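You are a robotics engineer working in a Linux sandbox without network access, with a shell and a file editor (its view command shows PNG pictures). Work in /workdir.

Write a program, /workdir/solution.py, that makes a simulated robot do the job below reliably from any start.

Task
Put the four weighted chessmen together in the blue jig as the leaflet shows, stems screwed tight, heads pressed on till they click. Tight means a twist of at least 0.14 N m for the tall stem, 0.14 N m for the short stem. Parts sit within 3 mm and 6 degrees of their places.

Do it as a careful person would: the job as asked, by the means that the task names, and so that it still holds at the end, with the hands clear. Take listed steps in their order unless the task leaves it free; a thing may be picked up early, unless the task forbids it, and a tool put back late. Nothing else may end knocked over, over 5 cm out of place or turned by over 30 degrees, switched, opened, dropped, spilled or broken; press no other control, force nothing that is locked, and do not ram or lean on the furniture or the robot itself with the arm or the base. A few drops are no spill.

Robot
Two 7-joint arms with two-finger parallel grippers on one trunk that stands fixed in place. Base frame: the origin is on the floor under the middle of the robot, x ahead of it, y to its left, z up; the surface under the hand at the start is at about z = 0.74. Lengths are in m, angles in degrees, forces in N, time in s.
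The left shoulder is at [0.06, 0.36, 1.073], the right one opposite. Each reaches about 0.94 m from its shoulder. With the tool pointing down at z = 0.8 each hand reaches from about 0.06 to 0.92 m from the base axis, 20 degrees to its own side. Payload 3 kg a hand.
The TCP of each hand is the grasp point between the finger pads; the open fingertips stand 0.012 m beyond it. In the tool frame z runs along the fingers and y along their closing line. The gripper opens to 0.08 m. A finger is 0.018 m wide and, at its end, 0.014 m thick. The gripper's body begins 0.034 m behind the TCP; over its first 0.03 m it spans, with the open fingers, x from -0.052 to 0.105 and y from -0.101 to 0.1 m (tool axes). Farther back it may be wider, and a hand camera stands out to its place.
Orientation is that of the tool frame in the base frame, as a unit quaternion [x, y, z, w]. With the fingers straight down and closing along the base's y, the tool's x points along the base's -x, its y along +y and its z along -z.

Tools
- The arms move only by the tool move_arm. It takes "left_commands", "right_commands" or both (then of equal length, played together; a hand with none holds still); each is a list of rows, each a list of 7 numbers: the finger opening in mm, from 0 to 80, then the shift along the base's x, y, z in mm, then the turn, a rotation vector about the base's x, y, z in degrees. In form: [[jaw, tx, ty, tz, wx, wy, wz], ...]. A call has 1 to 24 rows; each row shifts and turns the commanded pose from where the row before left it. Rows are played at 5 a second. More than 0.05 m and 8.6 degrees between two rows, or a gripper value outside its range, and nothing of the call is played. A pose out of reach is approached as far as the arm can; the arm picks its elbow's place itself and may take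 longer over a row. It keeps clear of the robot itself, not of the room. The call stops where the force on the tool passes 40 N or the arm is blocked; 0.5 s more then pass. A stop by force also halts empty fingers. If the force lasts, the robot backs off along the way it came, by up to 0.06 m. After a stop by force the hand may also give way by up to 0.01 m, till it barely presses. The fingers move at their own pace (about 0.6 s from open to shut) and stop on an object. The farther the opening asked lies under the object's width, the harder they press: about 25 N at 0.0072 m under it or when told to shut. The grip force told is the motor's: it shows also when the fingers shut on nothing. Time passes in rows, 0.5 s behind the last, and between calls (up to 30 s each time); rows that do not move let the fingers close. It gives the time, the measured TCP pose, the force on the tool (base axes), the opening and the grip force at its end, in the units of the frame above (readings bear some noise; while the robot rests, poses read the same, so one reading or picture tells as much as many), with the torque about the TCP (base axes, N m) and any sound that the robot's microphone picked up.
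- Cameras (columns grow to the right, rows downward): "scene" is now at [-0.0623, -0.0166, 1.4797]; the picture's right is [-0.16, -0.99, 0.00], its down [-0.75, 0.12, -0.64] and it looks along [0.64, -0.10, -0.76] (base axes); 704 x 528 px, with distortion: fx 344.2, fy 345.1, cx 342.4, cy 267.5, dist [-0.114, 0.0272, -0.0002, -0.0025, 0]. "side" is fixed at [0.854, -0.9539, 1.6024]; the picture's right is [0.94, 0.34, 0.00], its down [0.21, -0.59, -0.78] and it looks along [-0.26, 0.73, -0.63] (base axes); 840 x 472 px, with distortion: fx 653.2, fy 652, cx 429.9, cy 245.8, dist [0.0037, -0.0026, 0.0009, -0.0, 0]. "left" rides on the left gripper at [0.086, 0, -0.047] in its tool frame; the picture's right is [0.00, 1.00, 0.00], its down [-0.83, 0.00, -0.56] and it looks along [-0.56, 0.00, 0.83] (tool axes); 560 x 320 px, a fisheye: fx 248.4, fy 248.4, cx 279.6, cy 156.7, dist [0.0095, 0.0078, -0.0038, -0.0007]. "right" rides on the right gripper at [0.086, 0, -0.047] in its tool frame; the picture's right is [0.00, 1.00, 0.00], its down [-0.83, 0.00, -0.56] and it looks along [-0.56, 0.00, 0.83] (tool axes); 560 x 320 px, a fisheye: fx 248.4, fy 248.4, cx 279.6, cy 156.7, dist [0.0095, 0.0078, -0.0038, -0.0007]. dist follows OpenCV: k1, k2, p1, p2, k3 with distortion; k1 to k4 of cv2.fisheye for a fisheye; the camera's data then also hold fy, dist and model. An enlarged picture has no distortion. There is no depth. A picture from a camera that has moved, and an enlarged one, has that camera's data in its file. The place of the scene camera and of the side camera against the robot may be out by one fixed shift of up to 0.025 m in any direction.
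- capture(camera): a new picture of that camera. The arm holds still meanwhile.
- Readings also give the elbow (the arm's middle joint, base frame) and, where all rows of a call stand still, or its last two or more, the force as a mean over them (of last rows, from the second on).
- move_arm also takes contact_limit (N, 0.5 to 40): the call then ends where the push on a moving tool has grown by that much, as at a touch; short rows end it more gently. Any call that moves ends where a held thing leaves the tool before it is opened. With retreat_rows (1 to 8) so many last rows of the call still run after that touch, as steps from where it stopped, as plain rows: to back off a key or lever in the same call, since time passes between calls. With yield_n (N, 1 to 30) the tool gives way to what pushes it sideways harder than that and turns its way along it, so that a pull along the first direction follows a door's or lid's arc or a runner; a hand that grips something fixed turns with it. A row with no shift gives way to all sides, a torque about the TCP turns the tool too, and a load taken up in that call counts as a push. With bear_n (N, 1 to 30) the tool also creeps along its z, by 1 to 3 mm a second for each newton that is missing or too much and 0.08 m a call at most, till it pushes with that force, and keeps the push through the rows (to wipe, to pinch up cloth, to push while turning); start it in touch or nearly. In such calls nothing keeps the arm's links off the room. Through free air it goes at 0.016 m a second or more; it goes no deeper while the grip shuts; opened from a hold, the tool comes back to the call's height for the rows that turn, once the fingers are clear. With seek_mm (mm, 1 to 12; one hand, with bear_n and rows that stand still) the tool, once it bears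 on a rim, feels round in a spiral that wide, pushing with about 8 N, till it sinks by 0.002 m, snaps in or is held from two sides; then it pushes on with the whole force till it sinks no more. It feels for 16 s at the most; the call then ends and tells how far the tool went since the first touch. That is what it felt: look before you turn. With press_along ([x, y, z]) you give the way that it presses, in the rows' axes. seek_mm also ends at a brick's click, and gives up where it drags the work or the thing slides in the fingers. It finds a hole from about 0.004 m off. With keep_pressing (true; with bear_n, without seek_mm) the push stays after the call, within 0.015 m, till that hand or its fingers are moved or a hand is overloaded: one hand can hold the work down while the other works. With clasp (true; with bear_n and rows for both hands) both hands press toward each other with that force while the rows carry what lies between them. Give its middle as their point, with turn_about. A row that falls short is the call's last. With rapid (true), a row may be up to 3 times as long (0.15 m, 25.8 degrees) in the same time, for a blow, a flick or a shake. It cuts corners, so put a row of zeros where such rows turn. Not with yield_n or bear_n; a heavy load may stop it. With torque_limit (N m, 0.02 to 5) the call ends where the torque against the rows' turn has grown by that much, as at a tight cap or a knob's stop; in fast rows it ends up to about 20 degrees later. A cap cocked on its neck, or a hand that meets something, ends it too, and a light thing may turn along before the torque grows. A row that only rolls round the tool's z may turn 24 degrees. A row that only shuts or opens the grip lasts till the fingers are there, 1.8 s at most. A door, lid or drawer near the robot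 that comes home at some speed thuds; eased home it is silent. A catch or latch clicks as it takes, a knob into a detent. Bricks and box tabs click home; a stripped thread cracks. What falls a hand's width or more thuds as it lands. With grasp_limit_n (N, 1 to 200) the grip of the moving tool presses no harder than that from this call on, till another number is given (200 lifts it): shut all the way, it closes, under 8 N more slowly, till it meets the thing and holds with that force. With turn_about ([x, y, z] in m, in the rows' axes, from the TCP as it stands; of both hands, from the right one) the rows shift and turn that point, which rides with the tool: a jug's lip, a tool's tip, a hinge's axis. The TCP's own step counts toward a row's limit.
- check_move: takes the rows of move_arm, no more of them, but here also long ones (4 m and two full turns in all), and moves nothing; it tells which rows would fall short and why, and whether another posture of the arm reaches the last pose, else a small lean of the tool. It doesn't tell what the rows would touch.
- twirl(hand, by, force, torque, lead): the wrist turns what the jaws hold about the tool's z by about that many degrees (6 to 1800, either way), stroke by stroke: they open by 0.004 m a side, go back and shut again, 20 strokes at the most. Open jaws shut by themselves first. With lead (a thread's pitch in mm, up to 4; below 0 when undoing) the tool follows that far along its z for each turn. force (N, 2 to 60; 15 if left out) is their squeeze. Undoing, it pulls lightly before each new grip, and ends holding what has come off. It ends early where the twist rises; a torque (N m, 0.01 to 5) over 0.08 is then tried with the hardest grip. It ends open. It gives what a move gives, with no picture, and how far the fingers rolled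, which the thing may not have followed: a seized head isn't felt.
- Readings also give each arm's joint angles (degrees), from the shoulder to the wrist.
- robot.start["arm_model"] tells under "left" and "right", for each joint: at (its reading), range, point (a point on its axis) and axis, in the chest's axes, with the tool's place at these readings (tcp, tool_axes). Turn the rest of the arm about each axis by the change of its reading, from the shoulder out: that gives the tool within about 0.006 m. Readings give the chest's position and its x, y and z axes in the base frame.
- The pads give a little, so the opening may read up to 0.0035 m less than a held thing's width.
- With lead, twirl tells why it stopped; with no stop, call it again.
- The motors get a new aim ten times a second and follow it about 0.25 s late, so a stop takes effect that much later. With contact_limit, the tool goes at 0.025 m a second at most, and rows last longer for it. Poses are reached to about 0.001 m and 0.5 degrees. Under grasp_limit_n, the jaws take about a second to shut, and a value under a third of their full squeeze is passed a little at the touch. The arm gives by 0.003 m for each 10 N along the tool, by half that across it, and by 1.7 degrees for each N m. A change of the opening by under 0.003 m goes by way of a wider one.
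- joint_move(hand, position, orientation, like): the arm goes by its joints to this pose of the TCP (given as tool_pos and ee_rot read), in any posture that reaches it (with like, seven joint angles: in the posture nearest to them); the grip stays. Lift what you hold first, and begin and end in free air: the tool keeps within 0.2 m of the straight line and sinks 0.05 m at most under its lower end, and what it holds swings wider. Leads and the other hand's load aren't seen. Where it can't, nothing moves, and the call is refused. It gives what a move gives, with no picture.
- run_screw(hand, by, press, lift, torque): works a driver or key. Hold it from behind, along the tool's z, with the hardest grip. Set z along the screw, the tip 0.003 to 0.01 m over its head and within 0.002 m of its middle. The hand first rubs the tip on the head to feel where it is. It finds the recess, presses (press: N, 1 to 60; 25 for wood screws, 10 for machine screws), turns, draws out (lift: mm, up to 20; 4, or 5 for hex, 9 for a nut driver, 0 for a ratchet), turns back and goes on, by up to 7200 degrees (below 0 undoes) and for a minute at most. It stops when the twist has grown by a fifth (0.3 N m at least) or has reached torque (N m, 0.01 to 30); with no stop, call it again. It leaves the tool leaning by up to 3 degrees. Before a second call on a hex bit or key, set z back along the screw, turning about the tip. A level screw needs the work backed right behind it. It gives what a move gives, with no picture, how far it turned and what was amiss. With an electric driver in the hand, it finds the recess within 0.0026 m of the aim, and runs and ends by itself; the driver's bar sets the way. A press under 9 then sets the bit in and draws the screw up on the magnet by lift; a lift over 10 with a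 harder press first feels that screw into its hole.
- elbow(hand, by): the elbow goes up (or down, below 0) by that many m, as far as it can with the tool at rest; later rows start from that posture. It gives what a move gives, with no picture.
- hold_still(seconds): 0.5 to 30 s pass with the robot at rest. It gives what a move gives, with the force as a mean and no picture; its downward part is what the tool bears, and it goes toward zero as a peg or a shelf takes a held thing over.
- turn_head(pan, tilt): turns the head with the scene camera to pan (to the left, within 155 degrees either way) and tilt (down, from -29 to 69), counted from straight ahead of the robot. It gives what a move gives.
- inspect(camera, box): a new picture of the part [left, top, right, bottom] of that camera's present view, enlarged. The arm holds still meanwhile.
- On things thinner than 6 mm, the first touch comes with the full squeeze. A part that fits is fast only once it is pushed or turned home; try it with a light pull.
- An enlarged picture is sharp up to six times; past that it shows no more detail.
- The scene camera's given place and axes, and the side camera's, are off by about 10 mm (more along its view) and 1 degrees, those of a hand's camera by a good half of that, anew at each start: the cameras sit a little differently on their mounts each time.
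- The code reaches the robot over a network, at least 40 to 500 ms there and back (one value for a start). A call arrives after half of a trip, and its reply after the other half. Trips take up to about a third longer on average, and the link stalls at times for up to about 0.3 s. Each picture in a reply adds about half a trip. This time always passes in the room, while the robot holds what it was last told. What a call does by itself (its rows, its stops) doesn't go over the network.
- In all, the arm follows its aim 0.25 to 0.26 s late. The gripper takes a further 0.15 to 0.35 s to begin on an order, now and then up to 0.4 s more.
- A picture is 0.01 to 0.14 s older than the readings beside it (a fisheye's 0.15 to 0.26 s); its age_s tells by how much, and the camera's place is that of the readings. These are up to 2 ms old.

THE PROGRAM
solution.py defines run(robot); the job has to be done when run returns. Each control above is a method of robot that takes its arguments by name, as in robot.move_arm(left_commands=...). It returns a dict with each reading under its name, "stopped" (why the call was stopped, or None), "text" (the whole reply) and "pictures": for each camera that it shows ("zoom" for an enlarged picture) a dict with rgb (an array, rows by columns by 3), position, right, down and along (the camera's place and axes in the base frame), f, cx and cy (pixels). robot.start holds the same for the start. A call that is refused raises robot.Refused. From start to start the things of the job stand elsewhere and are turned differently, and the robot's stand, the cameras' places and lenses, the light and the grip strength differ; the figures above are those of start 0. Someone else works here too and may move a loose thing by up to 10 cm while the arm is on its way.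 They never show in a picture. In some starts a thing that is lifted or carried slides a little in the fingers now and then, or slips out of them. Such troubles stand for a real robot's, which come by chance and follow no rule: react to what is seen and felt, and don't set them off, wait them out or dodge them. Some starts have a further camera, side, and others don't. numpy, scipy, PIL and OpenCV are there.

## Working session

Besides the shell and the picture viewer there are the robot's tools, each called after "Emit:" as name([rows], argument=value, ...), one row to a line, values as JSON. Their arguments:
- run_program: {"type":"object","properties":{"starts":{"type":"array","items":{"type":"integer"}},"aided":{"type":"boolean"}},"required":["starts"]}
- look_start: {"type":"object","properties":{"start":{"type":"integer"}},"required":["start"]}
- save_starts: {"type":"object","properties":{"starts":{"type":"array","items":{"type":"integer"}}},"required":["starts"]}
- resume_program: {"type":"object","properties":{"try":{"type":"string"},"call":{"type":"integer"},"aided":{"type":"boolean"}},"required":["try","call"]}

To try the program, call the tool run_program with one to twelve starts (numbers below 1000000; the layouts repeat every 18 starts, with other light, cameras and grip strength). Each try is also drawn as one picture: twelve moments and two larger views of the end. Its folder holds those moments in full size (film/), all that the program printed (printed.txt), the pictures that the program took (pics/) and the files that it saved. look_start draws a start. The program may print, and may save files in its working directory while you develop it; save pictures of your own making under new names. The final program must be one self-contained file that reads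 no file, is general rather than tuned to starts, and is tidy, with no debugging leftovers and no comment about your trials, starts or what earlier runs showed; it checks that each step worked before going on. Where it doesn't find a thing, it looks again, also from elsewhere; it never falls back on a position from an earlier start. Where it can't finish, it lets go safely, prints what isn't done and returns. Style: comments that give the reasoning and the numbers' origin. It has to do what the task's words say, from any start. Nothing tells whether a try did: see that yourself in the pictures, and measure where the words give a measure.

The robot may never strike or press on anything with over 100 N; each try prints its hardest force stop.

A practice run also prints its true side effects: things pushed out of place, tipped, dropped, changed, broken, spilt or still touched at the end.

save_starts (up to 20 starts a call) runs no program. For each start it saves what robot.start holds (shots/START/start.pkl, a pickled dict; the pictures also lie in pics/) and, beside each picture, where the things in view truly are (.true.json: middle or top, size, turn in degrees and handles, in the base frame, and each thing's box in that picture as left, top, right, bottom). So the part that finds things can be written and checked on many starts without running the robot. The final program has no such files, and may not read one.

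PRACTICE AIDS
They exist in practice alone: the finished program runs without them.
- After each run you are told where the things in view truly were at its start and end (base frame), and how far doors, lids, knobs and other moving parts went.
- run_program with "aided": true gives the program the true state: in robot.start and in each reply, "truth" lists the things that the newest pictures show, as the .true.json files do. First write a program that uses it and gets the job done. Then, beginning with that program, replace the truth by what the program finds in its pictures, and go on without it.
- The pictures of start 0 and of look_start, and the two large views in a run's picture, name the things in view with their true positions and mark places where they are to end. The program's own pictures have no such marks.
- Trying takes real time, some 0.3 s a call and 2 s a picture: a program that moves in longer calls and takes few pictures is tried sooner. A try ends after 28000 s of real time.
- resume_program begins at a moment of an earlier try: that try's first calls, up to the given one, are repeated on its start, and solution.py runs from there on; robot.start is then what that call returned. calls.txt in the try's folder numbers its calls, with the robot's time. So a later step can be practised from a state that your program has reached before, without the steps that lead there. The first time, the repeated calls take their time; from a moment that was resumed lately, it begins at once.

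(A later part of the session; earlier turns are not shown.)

```bash
cd /workdir; cat dev/src/50_job.py
```

```text
# ---------------------------------------------------------------------------------------------------------
# Looking round and handling parts

TABLE_HEIGHT = 740.0  # as the task gives it; the calibration refines it


class Handler:
    """Finds the parts, takes them and puts them down."""

    def __init__(self, robot):
        self.robot, self.cameras, self.table = robot, Cameras(robot), None
        self.hands = [Hand(robot, side, self.cameras) for side in ('left', 'right')]
        self.close_views, self.surveys = [], 0
        self.in_doubt = True  # whether the loose parts need a new survey
        self.last_at_work = np.array([600.0, 0, TABLE_HEIGHT])

    def use(self, hand):
        """Only one hand is over the table at a time."""
        for other in self.hands:
            if other is not hand:
                other.park()

    def nearer_hand(self, spot):
        return min(self.hands, key=lambda hand: length(spot - hand.shoulder))

    def look_from_head(self):
        """The jig's rough place and a picture of the whole table."""
        self.use(None)
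        for pan, tilt in ((0, 42), (20, 48), (-20, 48)):
            self.robot.turn_head(pan=pan, tilt=tilt)
            self.robot.hold_still(seconds=0.5)
            overview = self.cameras.capture('scene')
            jig = self.table.jig if self.table else spot_jig(overview, TABLE_HEIGHT)
            if jig:
                return jig, overview
        raise Trouble('the blue jig is not in sight')

    def look_from(self, hand, poses):
        """Pictures from poses that are all well above the parts."""
        self.use(hand)
        views = []
        for pose in poses:
            if hand.posture(pose) is not None:
                hand.parked = False
                hand.follow(np.linspace(hand.pose, hand.unwound(pose), 6)[1:])
                views.append(hand.look())
        return views

    def sweep_poses(self, hand):
        """Five views that cover the hand's half of the table from 300 above it; each survey turns them anew."""
        side, yaw = np.sign(hand.shoulder[1]), (0, 30, -30)[self.surveys % 3]
        return [np.array([x, side * y, 1050, yaw, lean]) for x, y, lean in
                ((640, 130, -15), (660, 260, 10), (680, 380, -5), (420, 400, -10), (420, 130, -10))]

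    def calibration_poses(self, hand, jig):
        """Views of the jig with the wrist turned all ways, from about as near as the parts will be looked at."""
        target = jig.place([math.copysign(45, hand.shoulder[1]), 0, JIG.height])
        middle, heading = hand.middle_yaw(target), bearing(target - hand.shoulder)
        level = [hand.viewpoint(target, middle + spin, 0, 190 + 50 * (i % 2))
                 for i, spin in enumerate(np.linspace(-130, 130, 7) * hand.roll_sign)]
        return [hand.viewpoint(target, heading, -25, 260)] + level + [hand.viewpoint(target, heading, 15, 290)]

    def measure_jig(self, rough, views):
        """The head's camera alone may put the jig 45 out. From there the fit can settle on a tab or on the labels,
        where less than half of the edges match, so it is begun from places all round till most of them do."""
        for shift in sorted(block((0, 35, -35), (0, 35, -35), [0]), key=length):
            jig, mounts = calibrate(rough.moved(rough.place(shift)), views)
            note('jig', jig.at, jig.yaw, jig.score, mounts)  # DEV
            if jig.score > 0.65:
                self.cameras.mounts.update(mounts)
                return jig
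        raise Trouble('the cameras do not agree on the jig')

    def survey(self, known=()):
        """Finds all loose parts anew; the first time also the jig, the furniture and the cameras' true places."""
        jig, overview = self.look_from_head()
        views = [self.cameras.enlarge(overview, block((x, x + 340), (y, y + 300), (TABLE_HEIGHT, TABLE_HEIGHT + 40)))
                 for x in (300, 620) for y in (-600, -300, 0, 300)]
        of_jig = []
        for hand in self.hands:
            views += self.look_from(hand, self.sweep_poses(hand))
            if not self.table:
                of_jig += self.look_from(hand, self.calibration_poses(hand, jig))
        self.surveys += 1
        if not self.table:
            self.table = Table(self.measure_jig(jig, views + of_jig))
            for view in [overview] + views:
                view.correct(self.cameras.mounts[view.camera])
            self.table.map_furniture(views, overview)
        self.table.loose, views, self.close_views = list(known), views + self.close_views, []
        self.look_for_the_rest(views, self.table.take_stock(views))
        self.in_doubt = False

    def look_for_the_rest(self, views, fits):
        """Looks from three sides at each place where a missing part may be; at last it takes doubtful fits too."""
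        table, examined = self.table, []
        for _ in range(12):
            dev_stock(self)  # DEV
            table.unknown = table.unexplained(14)
            spots = [spot for spot in table.suspects(fits, self.last_at_work)
                     if all(length(spot - other) > 20 for other in examined)]
            if not table.missing() or not spots:
                break
            examined.append(spots[0])
            near = [view for spin in (0, 100, -100)
                    for view in self.look_closer(np.r_[spots[0], table.level + 15], spin)]
            fits += table.examine(spots[0], near + views)
            dev_examined(self, spots[0], len(near), fits)  # DEV
        table.learn_clutter()
        table.accept(fits, POOR_FIT)
        table.unknown = table.unexplained(14)
        dev_stock(self)  # DEV

    def look_closer(self, spot, spin):
        """A near view of a spot, from the side that is turned by `spin` from the nearer arm's own."""
        hand = self.nearer_hand(spot)
        for lean, distance in ((0, 200), (15, 240), (25, 320), (-15, 240)):
            pose = hand.viewpoint(spot, bearing(spot - hand.shoulder) + spin, lean, distance)
            if hand.posture(pose) is not None:
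                self.use(hand)
                with contextlib.suppress(NoWay):
                    hand.travel(Room(self.table), pose)
                    return [self.cameras.enlarge(hand.look(), spot + block((-60, 60), (-60, 60), (-15, 30)))]
        return []

    def check_unmoved(self, view, busy_with=None):
        for part in self.table.loose:
            if part is not busy_with and has_gone(part, view):
                raise Trouble(f'the {part} is no longer where it was')

    def look_at(self, thing, grip):
        hand = grip.hand
        self.use(hand)
        hand.jaw = grip.opening
        hand.travel(Room(self.table), drawn_back(grip.pose))
        return hand.look(thing)

    def locate(self, part, grip):
        """Fits the part in a close picture, right before it is taken."""
        whole, close = self.look_at(part, grip)
        self.close_views = [close]
        self.check_unmoved(whole, part)
        tip = 0.2 if part.tilt < 6 else 5
        spin = 10 if part.kind.period or not is_upright(part) else 0.1
        if part.tilt < 3:
            part = self.table.grounded(part.moved(axes=about_z(part.yaw)))
        found = fit(part, [close], [4, 4, 0.1 if part.tilt < 3 else 0.5, tip, tip, spin], (6, 3, 1.5, 1),
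                    greys=self.table.among_greys(part.centre))
        dev_fit('locate', part, found, close)  # DEV
        if found.score < 0.4 or not tone_fits(found, [close]):
            raise Trouble(f'the {part} is not where it was seen')
        if found.kind.role == 'head' and found.tilt < 3:
            found = read_turn(found, close) or found
        return self.table.grounded(found)

    def close_on(self, part, grip):
        hand = grip.hand
        hand.jaw = grip.opening
        hand.travel(Room(self.table), grip.pose)
        hand.descend(grip.pose)
        self.close_views = []
        hand.set_jaw(0)
        note('gripped', str(part), 'width', grip.width, 'opening', hand.opening)  # DEV
        # The pads give by up to 3.5, and a hexagon taken by its corners may settle on its flats.
        if not max(3, min(grip.width, part.kind.grip_width) - 5) < hand.opening < grip.width + 3:
            hand.set_jaw(grip.opening)
            raise Trouble(f'the fingers did not find the {part}')

    def grasp(self, part, grip):
        self.close_on(part, grip)
        self.table.loose.remove(part)
        hand = grip.hand
        hand.held = part.in_frame(hand.at, hand.axes)
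        if not grip.hold:
            # Closing, the fingers have squared the part and pushed it into their middle.
            band = hand.held.place(UP * part.kind.band) * [1, 0, 1]
            axis = hand.held.axes[:, 2]
            axes = swing(axis, axis * [1, 0, 1]) @ hand.held.axes
            hand.held = part.moved(band - axes[:, 2] * part.kind.band, axes)
        hand.grip, hand.shut_to, hand.heard_snap = grip, hand.opening, False

    def look_in_hand(self, hand):
        """Whether the part has moved in the fingers; if so, its pose there is corrected.

        Its weight makes it slide down or swing about the pads; one picture can't tell a swing under 5 degrees.
        After a slide of 7 a foot or a weight would have left the pads."""
        expected = hand.part()
        view = hand.look(expected)[1]
        hand.check_grip()
        believed = expected
        score = fit(expected, [view], [0.5, 0.2, 0.5, 0.3, 0.3, 0.3], (1, 1), hand.axes, greys=True).score
        for swung, margin in ((0, 0.08), (5, 0.15)):
            fits = [fit(expected.moved(expected.at - UP * slid), [view], [0.05, 0.2, 3, 0.1, swung + 0.1, 0.1],
                        (4, 2, 1, 1), hand.axes, greys=True, pivot=hand.at + 3 * hand.axes[:, 2]) for slid in (0, 5)]
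            for found in best_first(fits):
                if (found.score > max(score + margin, 0.5) and length(found.centre - expected.centre) < 7.5
                        and length(turn_between(expected.axes, found.axes)) >= swung):
                    believed, score = found, found.score
        dev_fit('in hand', expected, Thing(believed.kind, believed.tone, believed.at, believed.axes, score), view, hand)  # DEV
        hand.held = believed.in_frame(hand.at, hand.axes)
        return believed is not expected

    def carry(self, hand, target, at_home):
        """Carries the held part to just above the target; returns the pose that puts it there."""
        room = Room(self.table)
        for first_look in (True, False):
            hand.grip.held = hand.held
            # The grip may have come out 2 lower than planned; that is within the hand's margins.
            pose = best_placing(room, hand.grip, target.moved(target.at + 2 * UP), at_home)[1]
            if pose is None:
                raise Trouble(f'there is no room to put the {target} down')
            pose[2] -= 2
            hand.travel(room, pose)
            hand.check_grip()
            if not (first_look and self.look_in_hand(hand)):
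                return pose

    def set_down(self, hand, target):
        pose, opening = self.carry(hand, target, False), hand.grip.opening
        hand.settle(np.r_[pose[:2], hand.at[2], pose[3:]])
        hand.touch_down(hand.at[2] - pose[2] + min(2.5, -Room(self.table).lift_needed(hand, pose, opening, 0)))
        part = hand.part()
        hand.leave(opening)
        spin = swing(part.axes[:, 2], target.axes[:, 2])
        if hand.grip.hold or length(turn_between(np.eye(3), spin)) > 16:
            # A part that tips that far as it settles may also slide.
            self.last_at_work = hand.at
            self.survey()
        else:
            part = part.moved(part.centre + spin @ (part.at - part.centre), spin @ part.axes)
            self.table.loose.append(part.moved(part.at - UP * (part.skin[:, 2].min() - self.table.level)))

    def fetch(self, home):
        """Takes a part for that home, after whatever moves on the table are needed; returns the hand."""
        planner = Planner(self.table, self.hands)
        for _ in range(8):
            alike = [part for part in self.table.loose if part.kind is home.kind and part.tone == home.tone]
            if not alike:
                raise Trouble(f'no {home} is to be seen')
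            self.check_unmoved(self.cameras.capture('scene'))
            move = planner.next_move(min(alike, key=lambda part: length(part.at - home.at)), home)
            if not move:
                raise Trouble(f'no hand can bring the {home} to its place')
            part, grip, target = move
            note('move', str(part), part.at, grip.hand.side, grip.pose, grip.hold, 'tilt', part.tilt, 'cost', grip.cost, 'to', target.at, target.tilt)  # DEV
            found = self.locate(part, grip)
            self.table.loose[self.table.loose.index(part)] = found
            room = Room(self.table, without=[found])
            similar = sorted(grips(room, grip.hand, found, grip.pose[4], grip.hold),
                             key=lambda other: other.cost + 8 * abs(wrap(other.pose[3] - grip.pose[3])))
            exact = next((way for way in similar if best_placing(room, way, target, target is home)[0] < math.inf), None)
            if exact and length(found.centre - part.centre) < 5:
                self.grasp(found, exact)
                if target is home:
                    return grip.hand
                self.set_down(grip.hand, target)
        raise Trouble(f'the {home} could not be brought within reach')

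    def put_away(self, hand):
        """Puts the held part down on a free spot or, failing that, lowers it where it is."""
        part, hand.grip.held = hand.part(), hand.held
        move = Planner(self.table, [hand]).to_table(
            Room(self.table), part, [hand], part.at, lambda room, hand, part, lean: [] if lean else [hand.grip])
        with contextlib.suppress(Trouble):
            if move:
                self.set_down(hand, move[2])
        if hand.holds():
            hand.touch_down(max(1.0, hand.part().skin[:, 2].min() - self.table.level))

    def free_hands(self):
        """Leaves both hands empty, open and above everything."""
        for hand in self.hands:
            if not hand.parked:
                hand.rest()
                self.last_at_work = hand.at
                # A head that has clicked on would take the whole chessman along.
                if hand.holds() and not hand.heard_snap:
                    self.put_away(hand)
                hand.let_go(max(hand.jaw or hand.opening + 14, 38))
                hand.go_to_height(max(hand.at[2], 930), 20)


# ---------------------------------------------------------------------------------------------------------
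# Putting the chessmen together

# By role: how high above its home a part's underside may first meet what is below it (the pocket's rim, the
# stud's top, the peg's top), and how high it rests before it is fastened (the thread's and the snap's start).
FIRST_MEETS = {'foot': 5, 'weight': 20, 'stem': 12, 'head': 8}
RESTS_AT = {'foot': 0, 'weight': 0, 'stem': 6, 'head': 5.8}
HEIGHT_TOLERANCE = 2.3  # what touch or one picture can tell, and less than the 3 that the task allows

# In N m. One reading of the wrist's torque is true to about 0.025, a mean of three to 0.015.
ASKED_TWIST = 0.14
TWIRL_TWIST, PROVEN_TWIST, PROOF_TWIST = ASKED_TWIST + 0.03, ASKED_TWIST + 0.05, ASKED_TWIST + 0.09
PITCH = 2.0  # of the stud's thread, counted in a picture
COLLAR_WIDTH = 22.0


class Job(Handler):
    def __init__(self, robot):
        super().__init__(robot)
        self.brought_home = False  # whether the present step's part has been over its place
        self.twists, self.flaws = {}, []

    def insert(self, hand, home):
        """Lowers the held part into its place, feeling round for it where it lands on an edge."""
        role = home.kind.role

        def spare_height():
            return hand.part().at[2] - home.at[2] - RESTS_AT[role]

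        for spiral in (3, 5):
            pose = self.carry(hand, home, True)
            if abs(pose[4]) > 4:
                raise Trouble(f'the {home} has swung in the fingers')
            self.brought_home = True
            hand.descend(pose + [0, 0, FIRST_MEETS[role] + 4, 0, 0], hand.held.at)
            dev_fault(self, 'above', hand, home)  # DEV
            hand.touch_down(spare_height() + 3)
            note('touched at', spare_height(), (hand.part().at - home.at)[:2])  # DEV
            if spare_height() > HEIGHT_TOLERANCE:
                hand.play([np.zeros(6)] * 2, bear_n=6, seek_mm=spiral)
                hand.check_grip()
                note('sought to', spare_height(), (hand.part().at - home.at)[:2])  # DEV
            if spare_height() > HEIGHT_TOLERANCE and not hand.heard_snap:
                self.look_in_hand(hand)
            if spare_height() < HEIGHT_TOLERANCE or hand.heard_snap:
                return
        raise Trouble(f'the {home} does not go into its place')

    def screw_tight(self, hand, home):
        """Starts the thread under a light push, runs the stem down, and returns the twist that the wrist reads."""
        if hand.held:
            hand.play([np.r_[0, 0, 0, 0, 0, -12]] * int(np.clip((hand.clockwise_range() - 15) / 12, 1, 10)), bear_n=4)
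            self.let_go_of_stem(hand)
        twist = 0.0
        # The 6 of thread take three turns.
        for _ in range(5):
            self.take_collar(hand, home)
            hand.read(self.robot.twirl(hand=hand.side, by=720, lead=PITCH, torque=TWIRL_TWIST))
            if 'twist' in hand.text:
                self.take_collar(hand, home)
                twist = max(twist, self.wring(hand))
                if twist > PROVEN_TWIST:
                    break
        # A weak grip slips before the proof has its margin.
        if twist < ASKED_TWIST + 0.01:
            raise Trouble(f'the {home} does not come tight')
        return twist

    def let_go_of_stem(self, hand):
        """A pad can catch under the collar and keep hold as the fingers open; rising, it would lift the chessman.

        A caught stem stops the hand from sinking, with 5 N or more. Rocking it on its foot frees it."""
        hand.let_go(COLLAR_WIDTH + 8)
        hand.play([np.r_[0, 0, -1, 0, 0, 0]] + [np.zeros(6)] * 3)
        for step in (3, 4, 5):
            note('caught?', hand.force[2])  # DEV
            if hand.force[2] < 2.5:
                return
            ways = (1, 1, 0, 0, -1, -1, -1, -1, 0, 0, 1, 1, 0, 0, 0)
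            hand.play([np.r_[way * step * hand.axes[:, 0], 0, 0, 0] for way in ways])

    def take_collar(self, hand, home):
        """Shuts the fingers on the stem's collar, which is wider than the shaft and so slips later.

        The collar stays in the pads' middle: their upper edge would catch under it and lift the chessman."""
        collar = np.r_[home.at + UP * (home.kind.height - 5), hand.middle_yaw(home.at) + 40, 0]
        hand.let_go(COLLAR_WIDTH + 16)
        hand.go_to_height(collar[2], 10, contact_limit=8)
        hand.follow(np.linspace(hand.pose, collar, 3)[1:])
        hand.settle(collar)
        hand.set_jaw(0)
        if not COLLAR_WIDTH - 5 < hand.opening < COLLAR_WIDTH + 3:
            raise Trouble(f'the fingers did not find the collar of the {home}')

    def wring(self, hand):
        """Turns on by single degrees and returns the highest twist, as a mean of three readings.

        A degree adds about 0.12 N m, once the foot has turned through its play of up to 6. What the fingers
        can pass on before they slip varies round the collar by 0.1 N m either way, so they go on for a while."""
        unloaded, twists = np.mean([hand.twist() for _ in range(4)]), []
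        for _ in range(40):
            stopped = hand.play([np.r_[0, 0, 0, 0, 0, -1]] + [np.zeros(6)] * 3)
            twists.append(hand.torque[2] - unloaded)
            if stopped or twists[-1] > PROOF_TWIST:
                break
        twists += [hand.twist() - unloaded for _ in range(3)]
        note('twist', np.convolve(twists, np.ones(3) / 3, 'valid').max(), np.round(100 * np.array(twists)).astype(int))  # DEV
        return np.convolve(twists, np.ones(3) / 3, 'valid').max()

    def press_on(self, hand, home):
        """Presses the head on until it clicks, harder and feeling round if it doesn't at first."""
        for push in (dict(bear_n=15), dict(bear_n=25, seek_mm=3)):
            hand.play([np.zeros(6)] * 10, **push)
            note('pressed to', hand.part().at[2] - home.at[2], hand.heard_snap)  # DEV
            if hand.heard_snap:
                return
        self.look_in_hand(hand)
        if hand.part().at[2] - home.at[2] > RESTS_AT['head'] - HEIGHT_TOLERANCE:
            raise Trouble(f'the {home} does not click')

    def sightings(self, home):
        """The part as it is seen on its place, with the picture, from one side after the other."""
        hand = next((hand for hand in self.hands if not hand.parked and length(hand.at[:2] - home.at[:2]) < 20),
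                    self.nearer_hand(home.at))
        role, middle = home.kind.role, hand.middle_yaw(home.at)
        yaw = np.clip(hand.pose[3], middle - 120, middle + 120)
        for spin in (0, 90, 180):
            _, view = self.look_at(home, Grip(hand, home, middle + wrap(yaw + spin - middle, 270), 0))
            slack = [0.5, 0.5, 2, 0.3, 0.3, 5 if role == 'foot' else 0.1]
            found = max((fit(home.moved(home.at + UP * height), [view], slack, greys=True)
                         for height in range(0, FIRST_MEETS[role] + 1, 5)), key=lambda thing: thing.score)
            dev_fit('at home', home, found, view)  # DEV
            # What lies below a missing part shares a third of its outline at most.
            if found.score > 0.45 and tone_fits(found, [view]):
                yield hand, found, view

    def take_up_again(self, home):
        """After a trouble, the hand to go on with if the part was left resting on its place, else None."""
        hand, found, _ = next(self.sightings(home) if self.brought_home else iter(()), (None, None, None))
        self.brought_home = False
        if found and found.at[2] - home.at[2] < RESTS_AT[home.kind.role] + HEIGHT_TOLERANCE:
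            for grip in grips(Room(self.table), hand, found, 0)[:1]:
                self.table.loose = [part for part in self.table.loose if not part.overlaps(found)]
                self.brought_home, hand.grip = True, grip
                if home.kind.role == 'head':
                    self.table.loose.append(found)
                    self.grasp(found, grip)
                return hand
        self.survey([found] if found else [])
        return None

    def install(self, name, stage):
        """Puts a part in its place, fastens it, and checks in a picture that it is down."""
        home = self.table.home(name, stage)
        hand = self.take_up_again(home) if self.in_doubt else None
        if hand is None:
            hand = self.fetch(home)
            self.insert(hand, home)
            dev_fault(self, 'inserted', hand, home)  # DEV
        if home.kind.role == 'stem':
            self.twists[name] = self.screw_tight(hand, home)
        elif home.kind.role == 'head':
            self.press_on(hand, home)
        hand.leave(hand.grip.opening)
        if not any(abs(found.at[2] - home.at[2]) < HEIGHT_TOLERANCE for _, found, _ in self.sightings(home)):
            raise Trouble(f'the {home} is not seen down on its place')
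        self.table.seated[name].append(home)
        self.brought_home = False

    def straighten(self, name):
        """Turns a head, which stays free to turn on its peg, till its marks face as in the leaflet."""
        home = self.table.home(name, 3)
        for _ in range(4):
            turned = ((hand, read_turn(found, view)) for hand, found, view in self.sightings(home))
            hand, head = next((seen for seen in turned if seen[1]), (None, None))
            if head is None:
                raise Trouble(f'the turn of the {home} cannot be seen')
            error = wrap(home.yaw - head.yaw, home.kind.period or 360)
            note('turn error', error, DEV['marks'])  # DEV
            if abs(error) < 3:
                return
            grip = Grip(hand, head, hand.middle_yaw(home.at) - error / 2, 0)
            self.close_on(head, grip)
            hand.follow(np.linspace(hand.pose, hand.pose + [0, 0, 0, error, 0], 3)[1:])
            hand.leave(grip.opening)
        raise Trouble(f'the {home} does not stay turned as in the leaflet')

    def persist(self, step, *arguments):
        """Tries a step up to eight times. A picture with nothing to fit shows as an error in the arithmetic."""
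        for tries_left in range(7, -1, -1):
            try:
                if tries_left < 7:
                    self.free_hands()
                return step(*arguments)
            except (Trouble, self.robot.Refused, ValueError, cv2.error) as trouble:
                note('TROUBLE', arguments, trouble if isinstance(trouble, Trouble) else traceback.format_exc())  # DEV
                self.in_doubt = True
                if not tries_left:
                    raise Trouble(trouble) from trouble
                print(f'Trying again: {trouble}.')

    def last_look(self):
        """With both hands clear, checks from the head that all four still stand."""
        overview = self.look_from_head()[1]
        for name, (*_, head) in self.table.seated.items():
            view = self.cameras.enlarge(overview, head.centre + block(*[(-45, 45)] * 3))
            found = fit(head, [view], [2, 2, 2, 1, 1, 0.1], greys=True)
            dev_fit('final', head, found, view)  # DEV
            if found.score < 0.3:
                self.flaws.append(f'the {name} is no longer seen standing in its pocket')

    def work(self):
        """The leaflet's steps in their order: feet, weights, stems, heads."""
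        self.persist(self.survey)
        for stage, name in itertools.product(range(4), CHESSMEN):
            self.persist(self.install, name, stage)
            if stage == 3:
                try:
                    self.persist(self.straighten, name)
                except Trouble as trouble:
                    self.flaws.append(str(trouble))
                    self.free_hands()
        self.persist(self.last_look)

    def stand_clear(self):
        with contextlib.suppress(Trouble, self.robot.Refused):
            self.free_hands()
            self.use(None)

    def report(self):
        if not self.table:
            return 'Not done: nothing is put together.'
        undone = [f'the {tone} {kind.name} is not in its place' for kind, tone in self.table.unseated()] + self.flaws
        if undone:
            return f'Not done: {"; ".join(undone)}.'
        twists = ', '.join(f'{name} {twist:.2f}' for name, twist in self.twists.items())
        return f'All four chessmen stand finished in the jig. The stems took a twist of (N m): {twists}.'


def run(robot):
    dev_start(robot)  # DEV
    job = Job(robot)
    try:
        job.work()
    except (Trouble, robot.Refused) as trouble:
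        print(f'Giving up: {trouble}.')
    except Exception:  # DEV
        dev_crash()  # DEV
    finally:
        job.stand_clear()
        print(job.report())
    dev_end()  # DEV
```

```bash
cd /workdir; cat dev/mock.py; cat dev/rp.py; cat dev/mk_tables.py; cat dev/lib.py; cat dev/src/12_dev.py dev/src/60_dev.py
```

```text
from lib import *
import _all,pickle,time
TB=pickle.load(open('/workdir/data/tables.pkl','rb'))
def table_of(s):
    d=TB[s]; W=Table(Thing(JIG,'blue',*d['jig'])); W.rack=Thing(RACK,'steel',*d['rack']); W.built_over=d['built']; W.furniture=d['furn']
    W.loose=[Thing(KINDS[k],t,a,x) for k,t,a,x in d['loose']]; return W
class Mock:
    def __init__(s,start):
        s.start=start; s.state={k:v for k,v in start.items() if k.startswith(('left_','right_'))}; s.t=0; s.arms={h:Arm(s,h) for h in ('left','right')}; s.bad=0
    def put(s,h,at,axes):
        s.state[h+'_tool_pos']=at/1000; s.state[h+'_ee_rot']=Rotation.from_matrix(axes).as_quat()
        q=s.arms[h].posture(np.r_[at,yaw_of(axes),lean_of(axes[2])],bend=28,spare_roll=0)
        if q is None: s.bad+=1; print('   unreachable',h,at,yaw_of(axes),lean_of(axes[2]))
        else: s.state[h+'_joint angles']=q
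    def reply(s): return dict(s.state,stopped=None,text='',time_s=s.t)
    def move_arm(s,left_commands=None,right_commands=None,**k):
        h='left' if left_commands else 'right'; at=np.array(s.state[h+'_tool_pos'])*1000; axes=Rotation.from_quat(s.state[h+'_ee_rot']).as_matrix()
        for r in left_commands or right_commands:
            assert length(r[1:4])<=50 and (length(r[4:])<=8.6 or length(r[4:6])<1e-6),r
            at=at+r[1:4]; axes=turn(r[4:])@axes; s.t+=0.2
        s.t+=0.8; s.state[h+'_opening']=(r[0] or s.width)/1000; s.put(h,at,axes); return s.reply()
    def joint_move(s,hand,position,orientation,like): s.put(hand,np.array(position)*1000,Rotation.from_quat(orientation).as_matrix()); s.t+=3; return s.reply()
    def hold_still(s,seconds): s.t+=seconds; return s.reply()
class MJ(Job):
    def check_unmoved(s,*a): pass
    def look_in_hand(s,h): return False
    def locate(s,part,grip):
        hand=grip.hand; s.look_at(part,grip)
        if hand.at[2]-grip.pose[2]>105 and s.verbose: print('    high look',part,(hand.at[2]-grip.pose[2]).round())
        return s.table.grounded(part)
    def grasp(s,part,grip):
        s.robot.width=grip.width-1; super().grasp(part,grip)
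    def set_down(s,hand,target):
        super().set_down(hand,target); p=s.table.loose[-1]; grip=hand.grip; s.relays+=1
        if s.verbose: print('  relay',p,hand.side,grip.pose,'cost',round(grip.cost),'->',hand.pose,p.at,round(p.tilt))
Hand.look=lambda s,t=None:(None,None)
def job_of(s,verbose=True):
    R=Mock(pickle.load(open(f'/workdir/shots/{s}/start.pkl','rb'))); J=MJ(R); J.table=table_of(s); J.cameras.capture=lambda c:None; J.use(None); J.verbose=verbose; J.relays=0
    return J
def one(J,name,stage):
    home=J.table.home(name,stage)
    h=J.fetch(home); g=h.grip; pose=J.carry(h,home,True); h.descend(pose); h.let_go(g.opening)
    h.go_to_height(h.at[2]+30); m=h.middle_yaw(home.at)
    for spin in (0,90,180): J.look_at(home,Grip(h,home,m+wrap(np.clip(pose[3]-m,-120,120)+spin,270),0))
    J.table.seated[name].append(home)
    return h.side[0]+str(round(g.cost))
def go(s):
    J=job_of(s); t=time.process_time(); print('start',s); costs=[]
    for stage in range(4):
        for name in CHESSMEN:
            try: costs.append(one(J,name,stage))
            except Trouble as e: print('  TROUBLE',name,stage,e); J.table.seated[name].append(J.table.home(name,stage)); [setattr(h,'held',None) for h in J.hands]
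    print('  ',' '.join(costs),'sim',round(J.robot.t),'cpu',round(time.process_time()-t),flush=True)
if __name__=='__main__':
    for s in (map(int,sys.argv[1:]) if sys.argv[1:] else STARTS): go(s)
from lib import *
import pickle,glob,os
def replay(run,s):
    d=f'/workdir/data/{run}/{s}'; D=pickle.load(open(d+'/data.pkl','rb'))
    files=[f for f in sorted(glob.glob(d+'/pics/*.png'),key=lambda f:int(os.path.basename(f).split('_')[0])) if not os.path.basename(f).startswith('000_')]
    assert len(files)==len(D['pics']),(len(files),len(D['pics']))
    D['files']=files
    if 'mounts' not in D:
        m={c:np.zeros(6) for c in ('scene','left','right')}; D['mounts']=m
        n=next(i for i,p in enumerate(D['pics']) if i>12 and (p['camera']=='scene' or p.get('name')=='zoom'))
        V=[view(D,i+1) for i in range(n)]; V=[v for i,v in enumerate(V) if i<9 or v.lens.get('model')=='fisheye']
        j=calibrate(spot_jig(V[0],740),V[1:],m); D['jig']=(j.at,j.axes); pickle.dump(D,open(d+'/data.pkl','wb'))
    return D
def view(D,n):
    p=dict(D['pics'][n-1]); p['rgb']=cv2.imread(D['files'][n-1])[:,:,::-1].copy(); return View(p,p['camera'],D['mounts'][p['camera']])
def thing_of(f,which='found'): return Thing(KINDS[f['kind']],f['tone'],*f[which][:2])
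from lib import *
import pickle
cal=pickle.load(open('/workdir/data/cal012.pkl','rb')); out={}
for s in STARTS:
    D=load(s); at,ax,mounts=cal[s][:3]; V=views_of(D,mounts)
    use=[v for k,v in V.items() if k.startswith('tile') or k[-5:-1]=='_sur' or k=='scene']
    W=Table(Thing(JIG,'blue',at,ax)); W.map_furniture(use,V['scene']); W.take_stock(use)
    print(s,'missing',[(k.name,t) for k,t in W.missing()],[p.mean(0).round() for p in W.unknown],W.rack.at,min(t.score for t in W.loose),flush=True)
    out[s]=dict(jig=(at,ax),rack=(W.rack.at,W.rack.axes),built=W.built_over,furn=W.furniture,loose=[(t.kind.name,t.tone,t.at,t.axes) for t in W.loose])
pickle.dump(out,open('/workdir/data/tables.pkl','wb'))
import glob,sys
src=''.join(open(f).read() for f in sorted(glob.glob('/workdir/dev/src/*.py')))
open('/workdir/dev/_all.py','w').write(src)
sys.path.insert(0,'/workdir/dev')
from _all import *
from data import load,STARTS
from mont import mont
def draw(view,things,scale=1,crop=None,color=(0,255,0)):
    im=cv2.resize(view.lens['rgb'][:,:,::-1],None,fx=scale,fy=scale,interpolation=cv2.INTER_CUBIC).copy()
    for t in things:
        if not view.shows(t.centre): continue
        for u in (view.project(outline_of(t,view)[0])+0.5)*scale-0.5: cv2.circle(im,(int(round(u[0])),int(round(u[1]))),0 if scale<3 else 1,color,-1)
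    if crop is not None:
        c=(view.project(crop[0])*scale).astype(int); h=int(crop[1]*view.sharpness(crop[0])*scale)
        im=cv2.getRectSubPix(im,(2*h,2*h),(float(c[0]),float(c[1])))
    return im
def views_of(D,mounts):
    V={}
    for k,v in D['views'].items():
        cam=k.split('_')[0] if k.startswith(('left','right')) else 'scene'
        V[k]=View(v,cam,mounts[cam])
    return V
KINDS={k.name:k for k in (LARGE_FOOT,SMALL_FOOT,LARGE_WEIGHT,SMALL_WEIGHT,TALL_STEM,SHORT_STEM,KING,QUEEN,BISHOP,ROOK)}
def true_things(T,V=None):
    out=[]
    for t in T:
        k=KINDS[t['name'].replace('steel ','')]
        th=Thing(k,'steel',[t['centre'][0]*1000,t['centre'][1]*1000,t['foot_top_z'][0]*1000],about_z(t['yaw'])); th.true_tilt=t['tilt']
        if k.role!='weight' and V is not None:
            b=np.nanmedian([v.sample('black',th.centre[None])[0] for v in V.values()]); th.tone='white' if b>95 else 'black'
        out.append(th)
    return out


# DEV-BEGIN
import pickle, traceback, time
np.set_printoptions(suppress=True, precision=1, linewidth=250)
FAULTS = {}
DEV = dict(log=None, t=0.0, n=0, truth=[], fits=[], pics=[], tables=[], faults=FAULTS)
def note(*a):
    if DEV['log']: print('%6.1f' % DEV['t'], *[round(float(v), 2) if isinstance(v, (float, np.floating)) else v for v in a], file=DEV['log'], flush=True)
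def dev_start(robot):
    DEV['log'] = open('log.txt', 'w'); DEV['cpu'] = time.process_time()
def dev_crash():
    note('CRASH', traceback.format_exc()); print('CRASH', traceback.format_exc()[-300:]); return ['crash']
def dev_end():
    note('END cpu', time.process_time() - DEV['cpu'], 'pictures', DEV['n']); dev_dump()
def dev_dump():
    pickle.dump(dict(fits=DEV['fits'], pics=DEV['pics'], tables=DEV['tables'], exams=DEV.get('exams', []), mounts=DEV.get('mounts'), jig=DEV.get('jig')), open('data.pkl', 'wb'))
def dev_reply(arm, r):
    DEV['t'] = r.get('time_s', DEV['t'])
    if r.get('truth'): DEV['truth'] = r['truth']
    extra = [l[:150] for l in r.get('text', '').split('\n') if l and not l.startswith(('left_', 'right_', 'time_s', 'chest', 'head pan', 'right joints', 'left joints', 'stops so'))]
    note('  .', arm.side[0], arm.pose, 'F', arm.force, 'Tz', round(float(arm.torque[2]), 2), 'o', round(arm.opening, 1), 'q', arm.joints[[2, 3, 6]].round(), extra or '')
def dev_picture(r, name, camera):
    DEV['n'] += 1
    DEV['truth'] = r.get('truth', [])
    DEV['pics'].append(dict({k: v for k, v in r['pictures'][name].items() if k != 'rgb'}, camera=camera, t=DEV['t'], truth=DEV['truth']))
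    if DEV['n'] % 40 == 0: dev_dump()
def dev_fit(tag, guess, found, view, hand=None):
    T = [t for t in DEV['truth'] if t['name'].replace('steel ', '') == guess.kind.name]
    t = min(T, key=lambda t: length(np.array(t['centre']) * 1000 - guess.centre), default=None)
    mid = lambda th: th.place(UP * th.kind.height / 2)
    true = '' if t is None else ('true-found', np.array(t['centre']) * 1000 - mid(found), 'yaw', round(float(wrap(t['yaw'] - found.yaw, found.kind.period or 360))), 'tilt', t['tilt'])
    d = mid(found) - mid(guess)
    note(tag, str(guess), 'pic', DEV['n'], 'score', found.score, 'moved', d if hand is None else d @ hand.axes, turn_between(guess.axes, found.axes) @ (np.eye(3) if hand is None else hand.axes), *true)
    DEV['fits'].append(dict(tag=tag, kind=guess.kind.name, tone=guess.tone, guess=(guess.at, guess.axes), found=(found.at, found.axes, found.score), n=DEV['n'], eye=view.eye, axes=view.axes, truth=t, tool=None if hand is None else (hand.at, hand.axes)))
def dev_stock(job):
    W = job.table; DEV['mounts'], DEV['jig'] = job.cameras.mounts, (W.jig.at, W.jig.axes)
    note('stock', len(W.loose), 'weakest', [f'{t} {t.at.round()} {t.tilt:.0f} {t.score:.2f}' for t in W.loose if t.score < 0.62 or t.tilt > 5], 'rack', W.rack and round(W.rack.score, 2), 'missing', [(k.name, t) for k, t in W.missing()])
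    DEV['tables'].append(dict(n=DEV['n'], jig=DEV['jig'], rack=W.rack and (W.rack.at, W.rack.axes), built=W.built_over, furn=W.furniture.astype(np.float32), loose=[(t.kind.name, t.tone, t.at, t.axes) for t in W.loose], seated={k: len(v) for k, v in W.seated.items()}))
def dev_examined(job, spot, count, fits):
    near = best_first(f for f in fits if length(f.centre[:2] - spot) < 60)[:1]
    T = [t for t in DEV['truth'] if near and t['name'].replace('steel ', '') == near[0].kind.name]
    t = min(T, key=lambda t: length(np.array(t['centre']) * 1000 - near[0].centre), default=None)
    note('examined', spot, 'pic', DEV['n'], count, *[f'{f} {f.centre} tilt {f.tilt:.0f} score {f.score:.2f}' for f in near], *(['true-found', np.array(t['centre']) * 1000 - near[0].place(UP * near[0].kind.height / 2), 'tilt', t['tilt']] if t else []))
    DEV.setdefault('exams', []).append(dict(spot=spot, n=DEV['n'], count=count, table=len(DEV['tables']) - 1))
def dev_fault(job, where, hand, home):
    todo = DEV['faults'].pop((where, str(home)), None)
    if todo is None: return
    note('FAULT', where, str(home), todo); print('FAULT', where, home, todo)
    if todo != 'raise':
        if any(todo): hand.follow([hand.pose + [*todo, 0, 0]], 10)
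        hand.let_go(hand.grip.opening)
    raise Trouble('injected')
# DEV-END
# DEV-BEGIN
import os, re
DROPS = {}
def dev_drops():
    start = int(re.findall(r'\d+', os.path.basename(os.getcwd()))[-1]) if re.findall(r'start\d+', os.getcwd()) else 0
    return start, DROPS.get(start)
_insert, _work, _unseated = Job.insert, Job.work, Table.unseated
def dev_insert(self, hand, home):
    start, stages = dev_drops()
    key = (str(home), round(home.at[1]))
    if stages and home.kind.role in stages and key not in DEV.setdefault('dropped', set()):
        DEV['dropped'].add(key); rng = np.random.default_rng([start, len(DEV['dropped'])]); room = Room(self.table)
        for _ in range(30):
            local = self.table.jig.local(home.at) + [rng.uniform(-60, 60), rng.uniform(-50, 60), 0]
            pose = best_placing(room, hand.grip, home, True)[1]
            pose[:3] += self.table.jig.place(local) - home.at - UP * 30; pose[4] = rng.uniform(-10, 10)
            with contextlib.suppress(NoWay):
                hand.travel(room, pose); break
        note('DROP', str(home), self.table.jig.local(hand.part().at))
        hand.set_jaw(hand.opening + 10); hand.rest(); hand.set_jaw(0)
        raise Trouble('injected drop')
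    return _insert(self, hand, home)
def dev_unseated(self):
    wanted = _unseated(self)
    for lost in DEV.get('lost', []): wanted.remove(lost)
    return wanted
def dev_work(self):
    start, stages = dev_drops()
    if not stages: return _work(self)
    self.persist(self.survey); given_up = set(); roles = ['foot', 'weight', 'stem', 'head']
    for stage, name in itertools.product(range(1 + max(map(roles.index, stages))), CHESSMEN):
        if name in given_up: continue
        home, began = self.table.home(name, stage), DEV['t']
        for tries in range(5):
            try:
                if tries or self.in_doubt: self.free_hands()
                self.install(name, stage); note('RESULT ok', str(home), tries, round(DEV['t'] - began)); break
            except (Trouble, self.robot.Refused, ValueError, cv2.error) as trouble:
                note('TROUBLE', name, stage, trouble if isinstance(trouble, Trouble) else traceback.format_exc()); self.in_doubt = True
        else:
            note('RESULT lost', str(home)); print('lost', home); given_up.add(name); self.brought_home = False
            self.free_hands(); self.use(None); self.cameras.capture('scene')
            DEV.setdefault('lost', []).append((home.kind, home.tone))
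            for t in DEV['truth']:
                c = np.array(t['centre']) * 1000
                if t['name'].replace('steel ', '') == home.kind.name and not any(length(p.place(UP * p.kind.height / 2) - c) < 6 for p in self.table.parts() if (p.kind, p.tone) != (home.kind, home.tone) or p not in self.table.loose):
                    r = max(home.kind.radius, home.kind.height / 2)
                    self.table.furniture = np.vstack([self.table.furniture, block(np.arange(-r, r, 3) + c[0], np.arange(-r, r, 3) + c[1], [t['foot_top_z'][1] * 1000])])
Job.insert, Job.work, Table.unseated = dev_insert, dev_work, dev_unseated
# DEV-END
```

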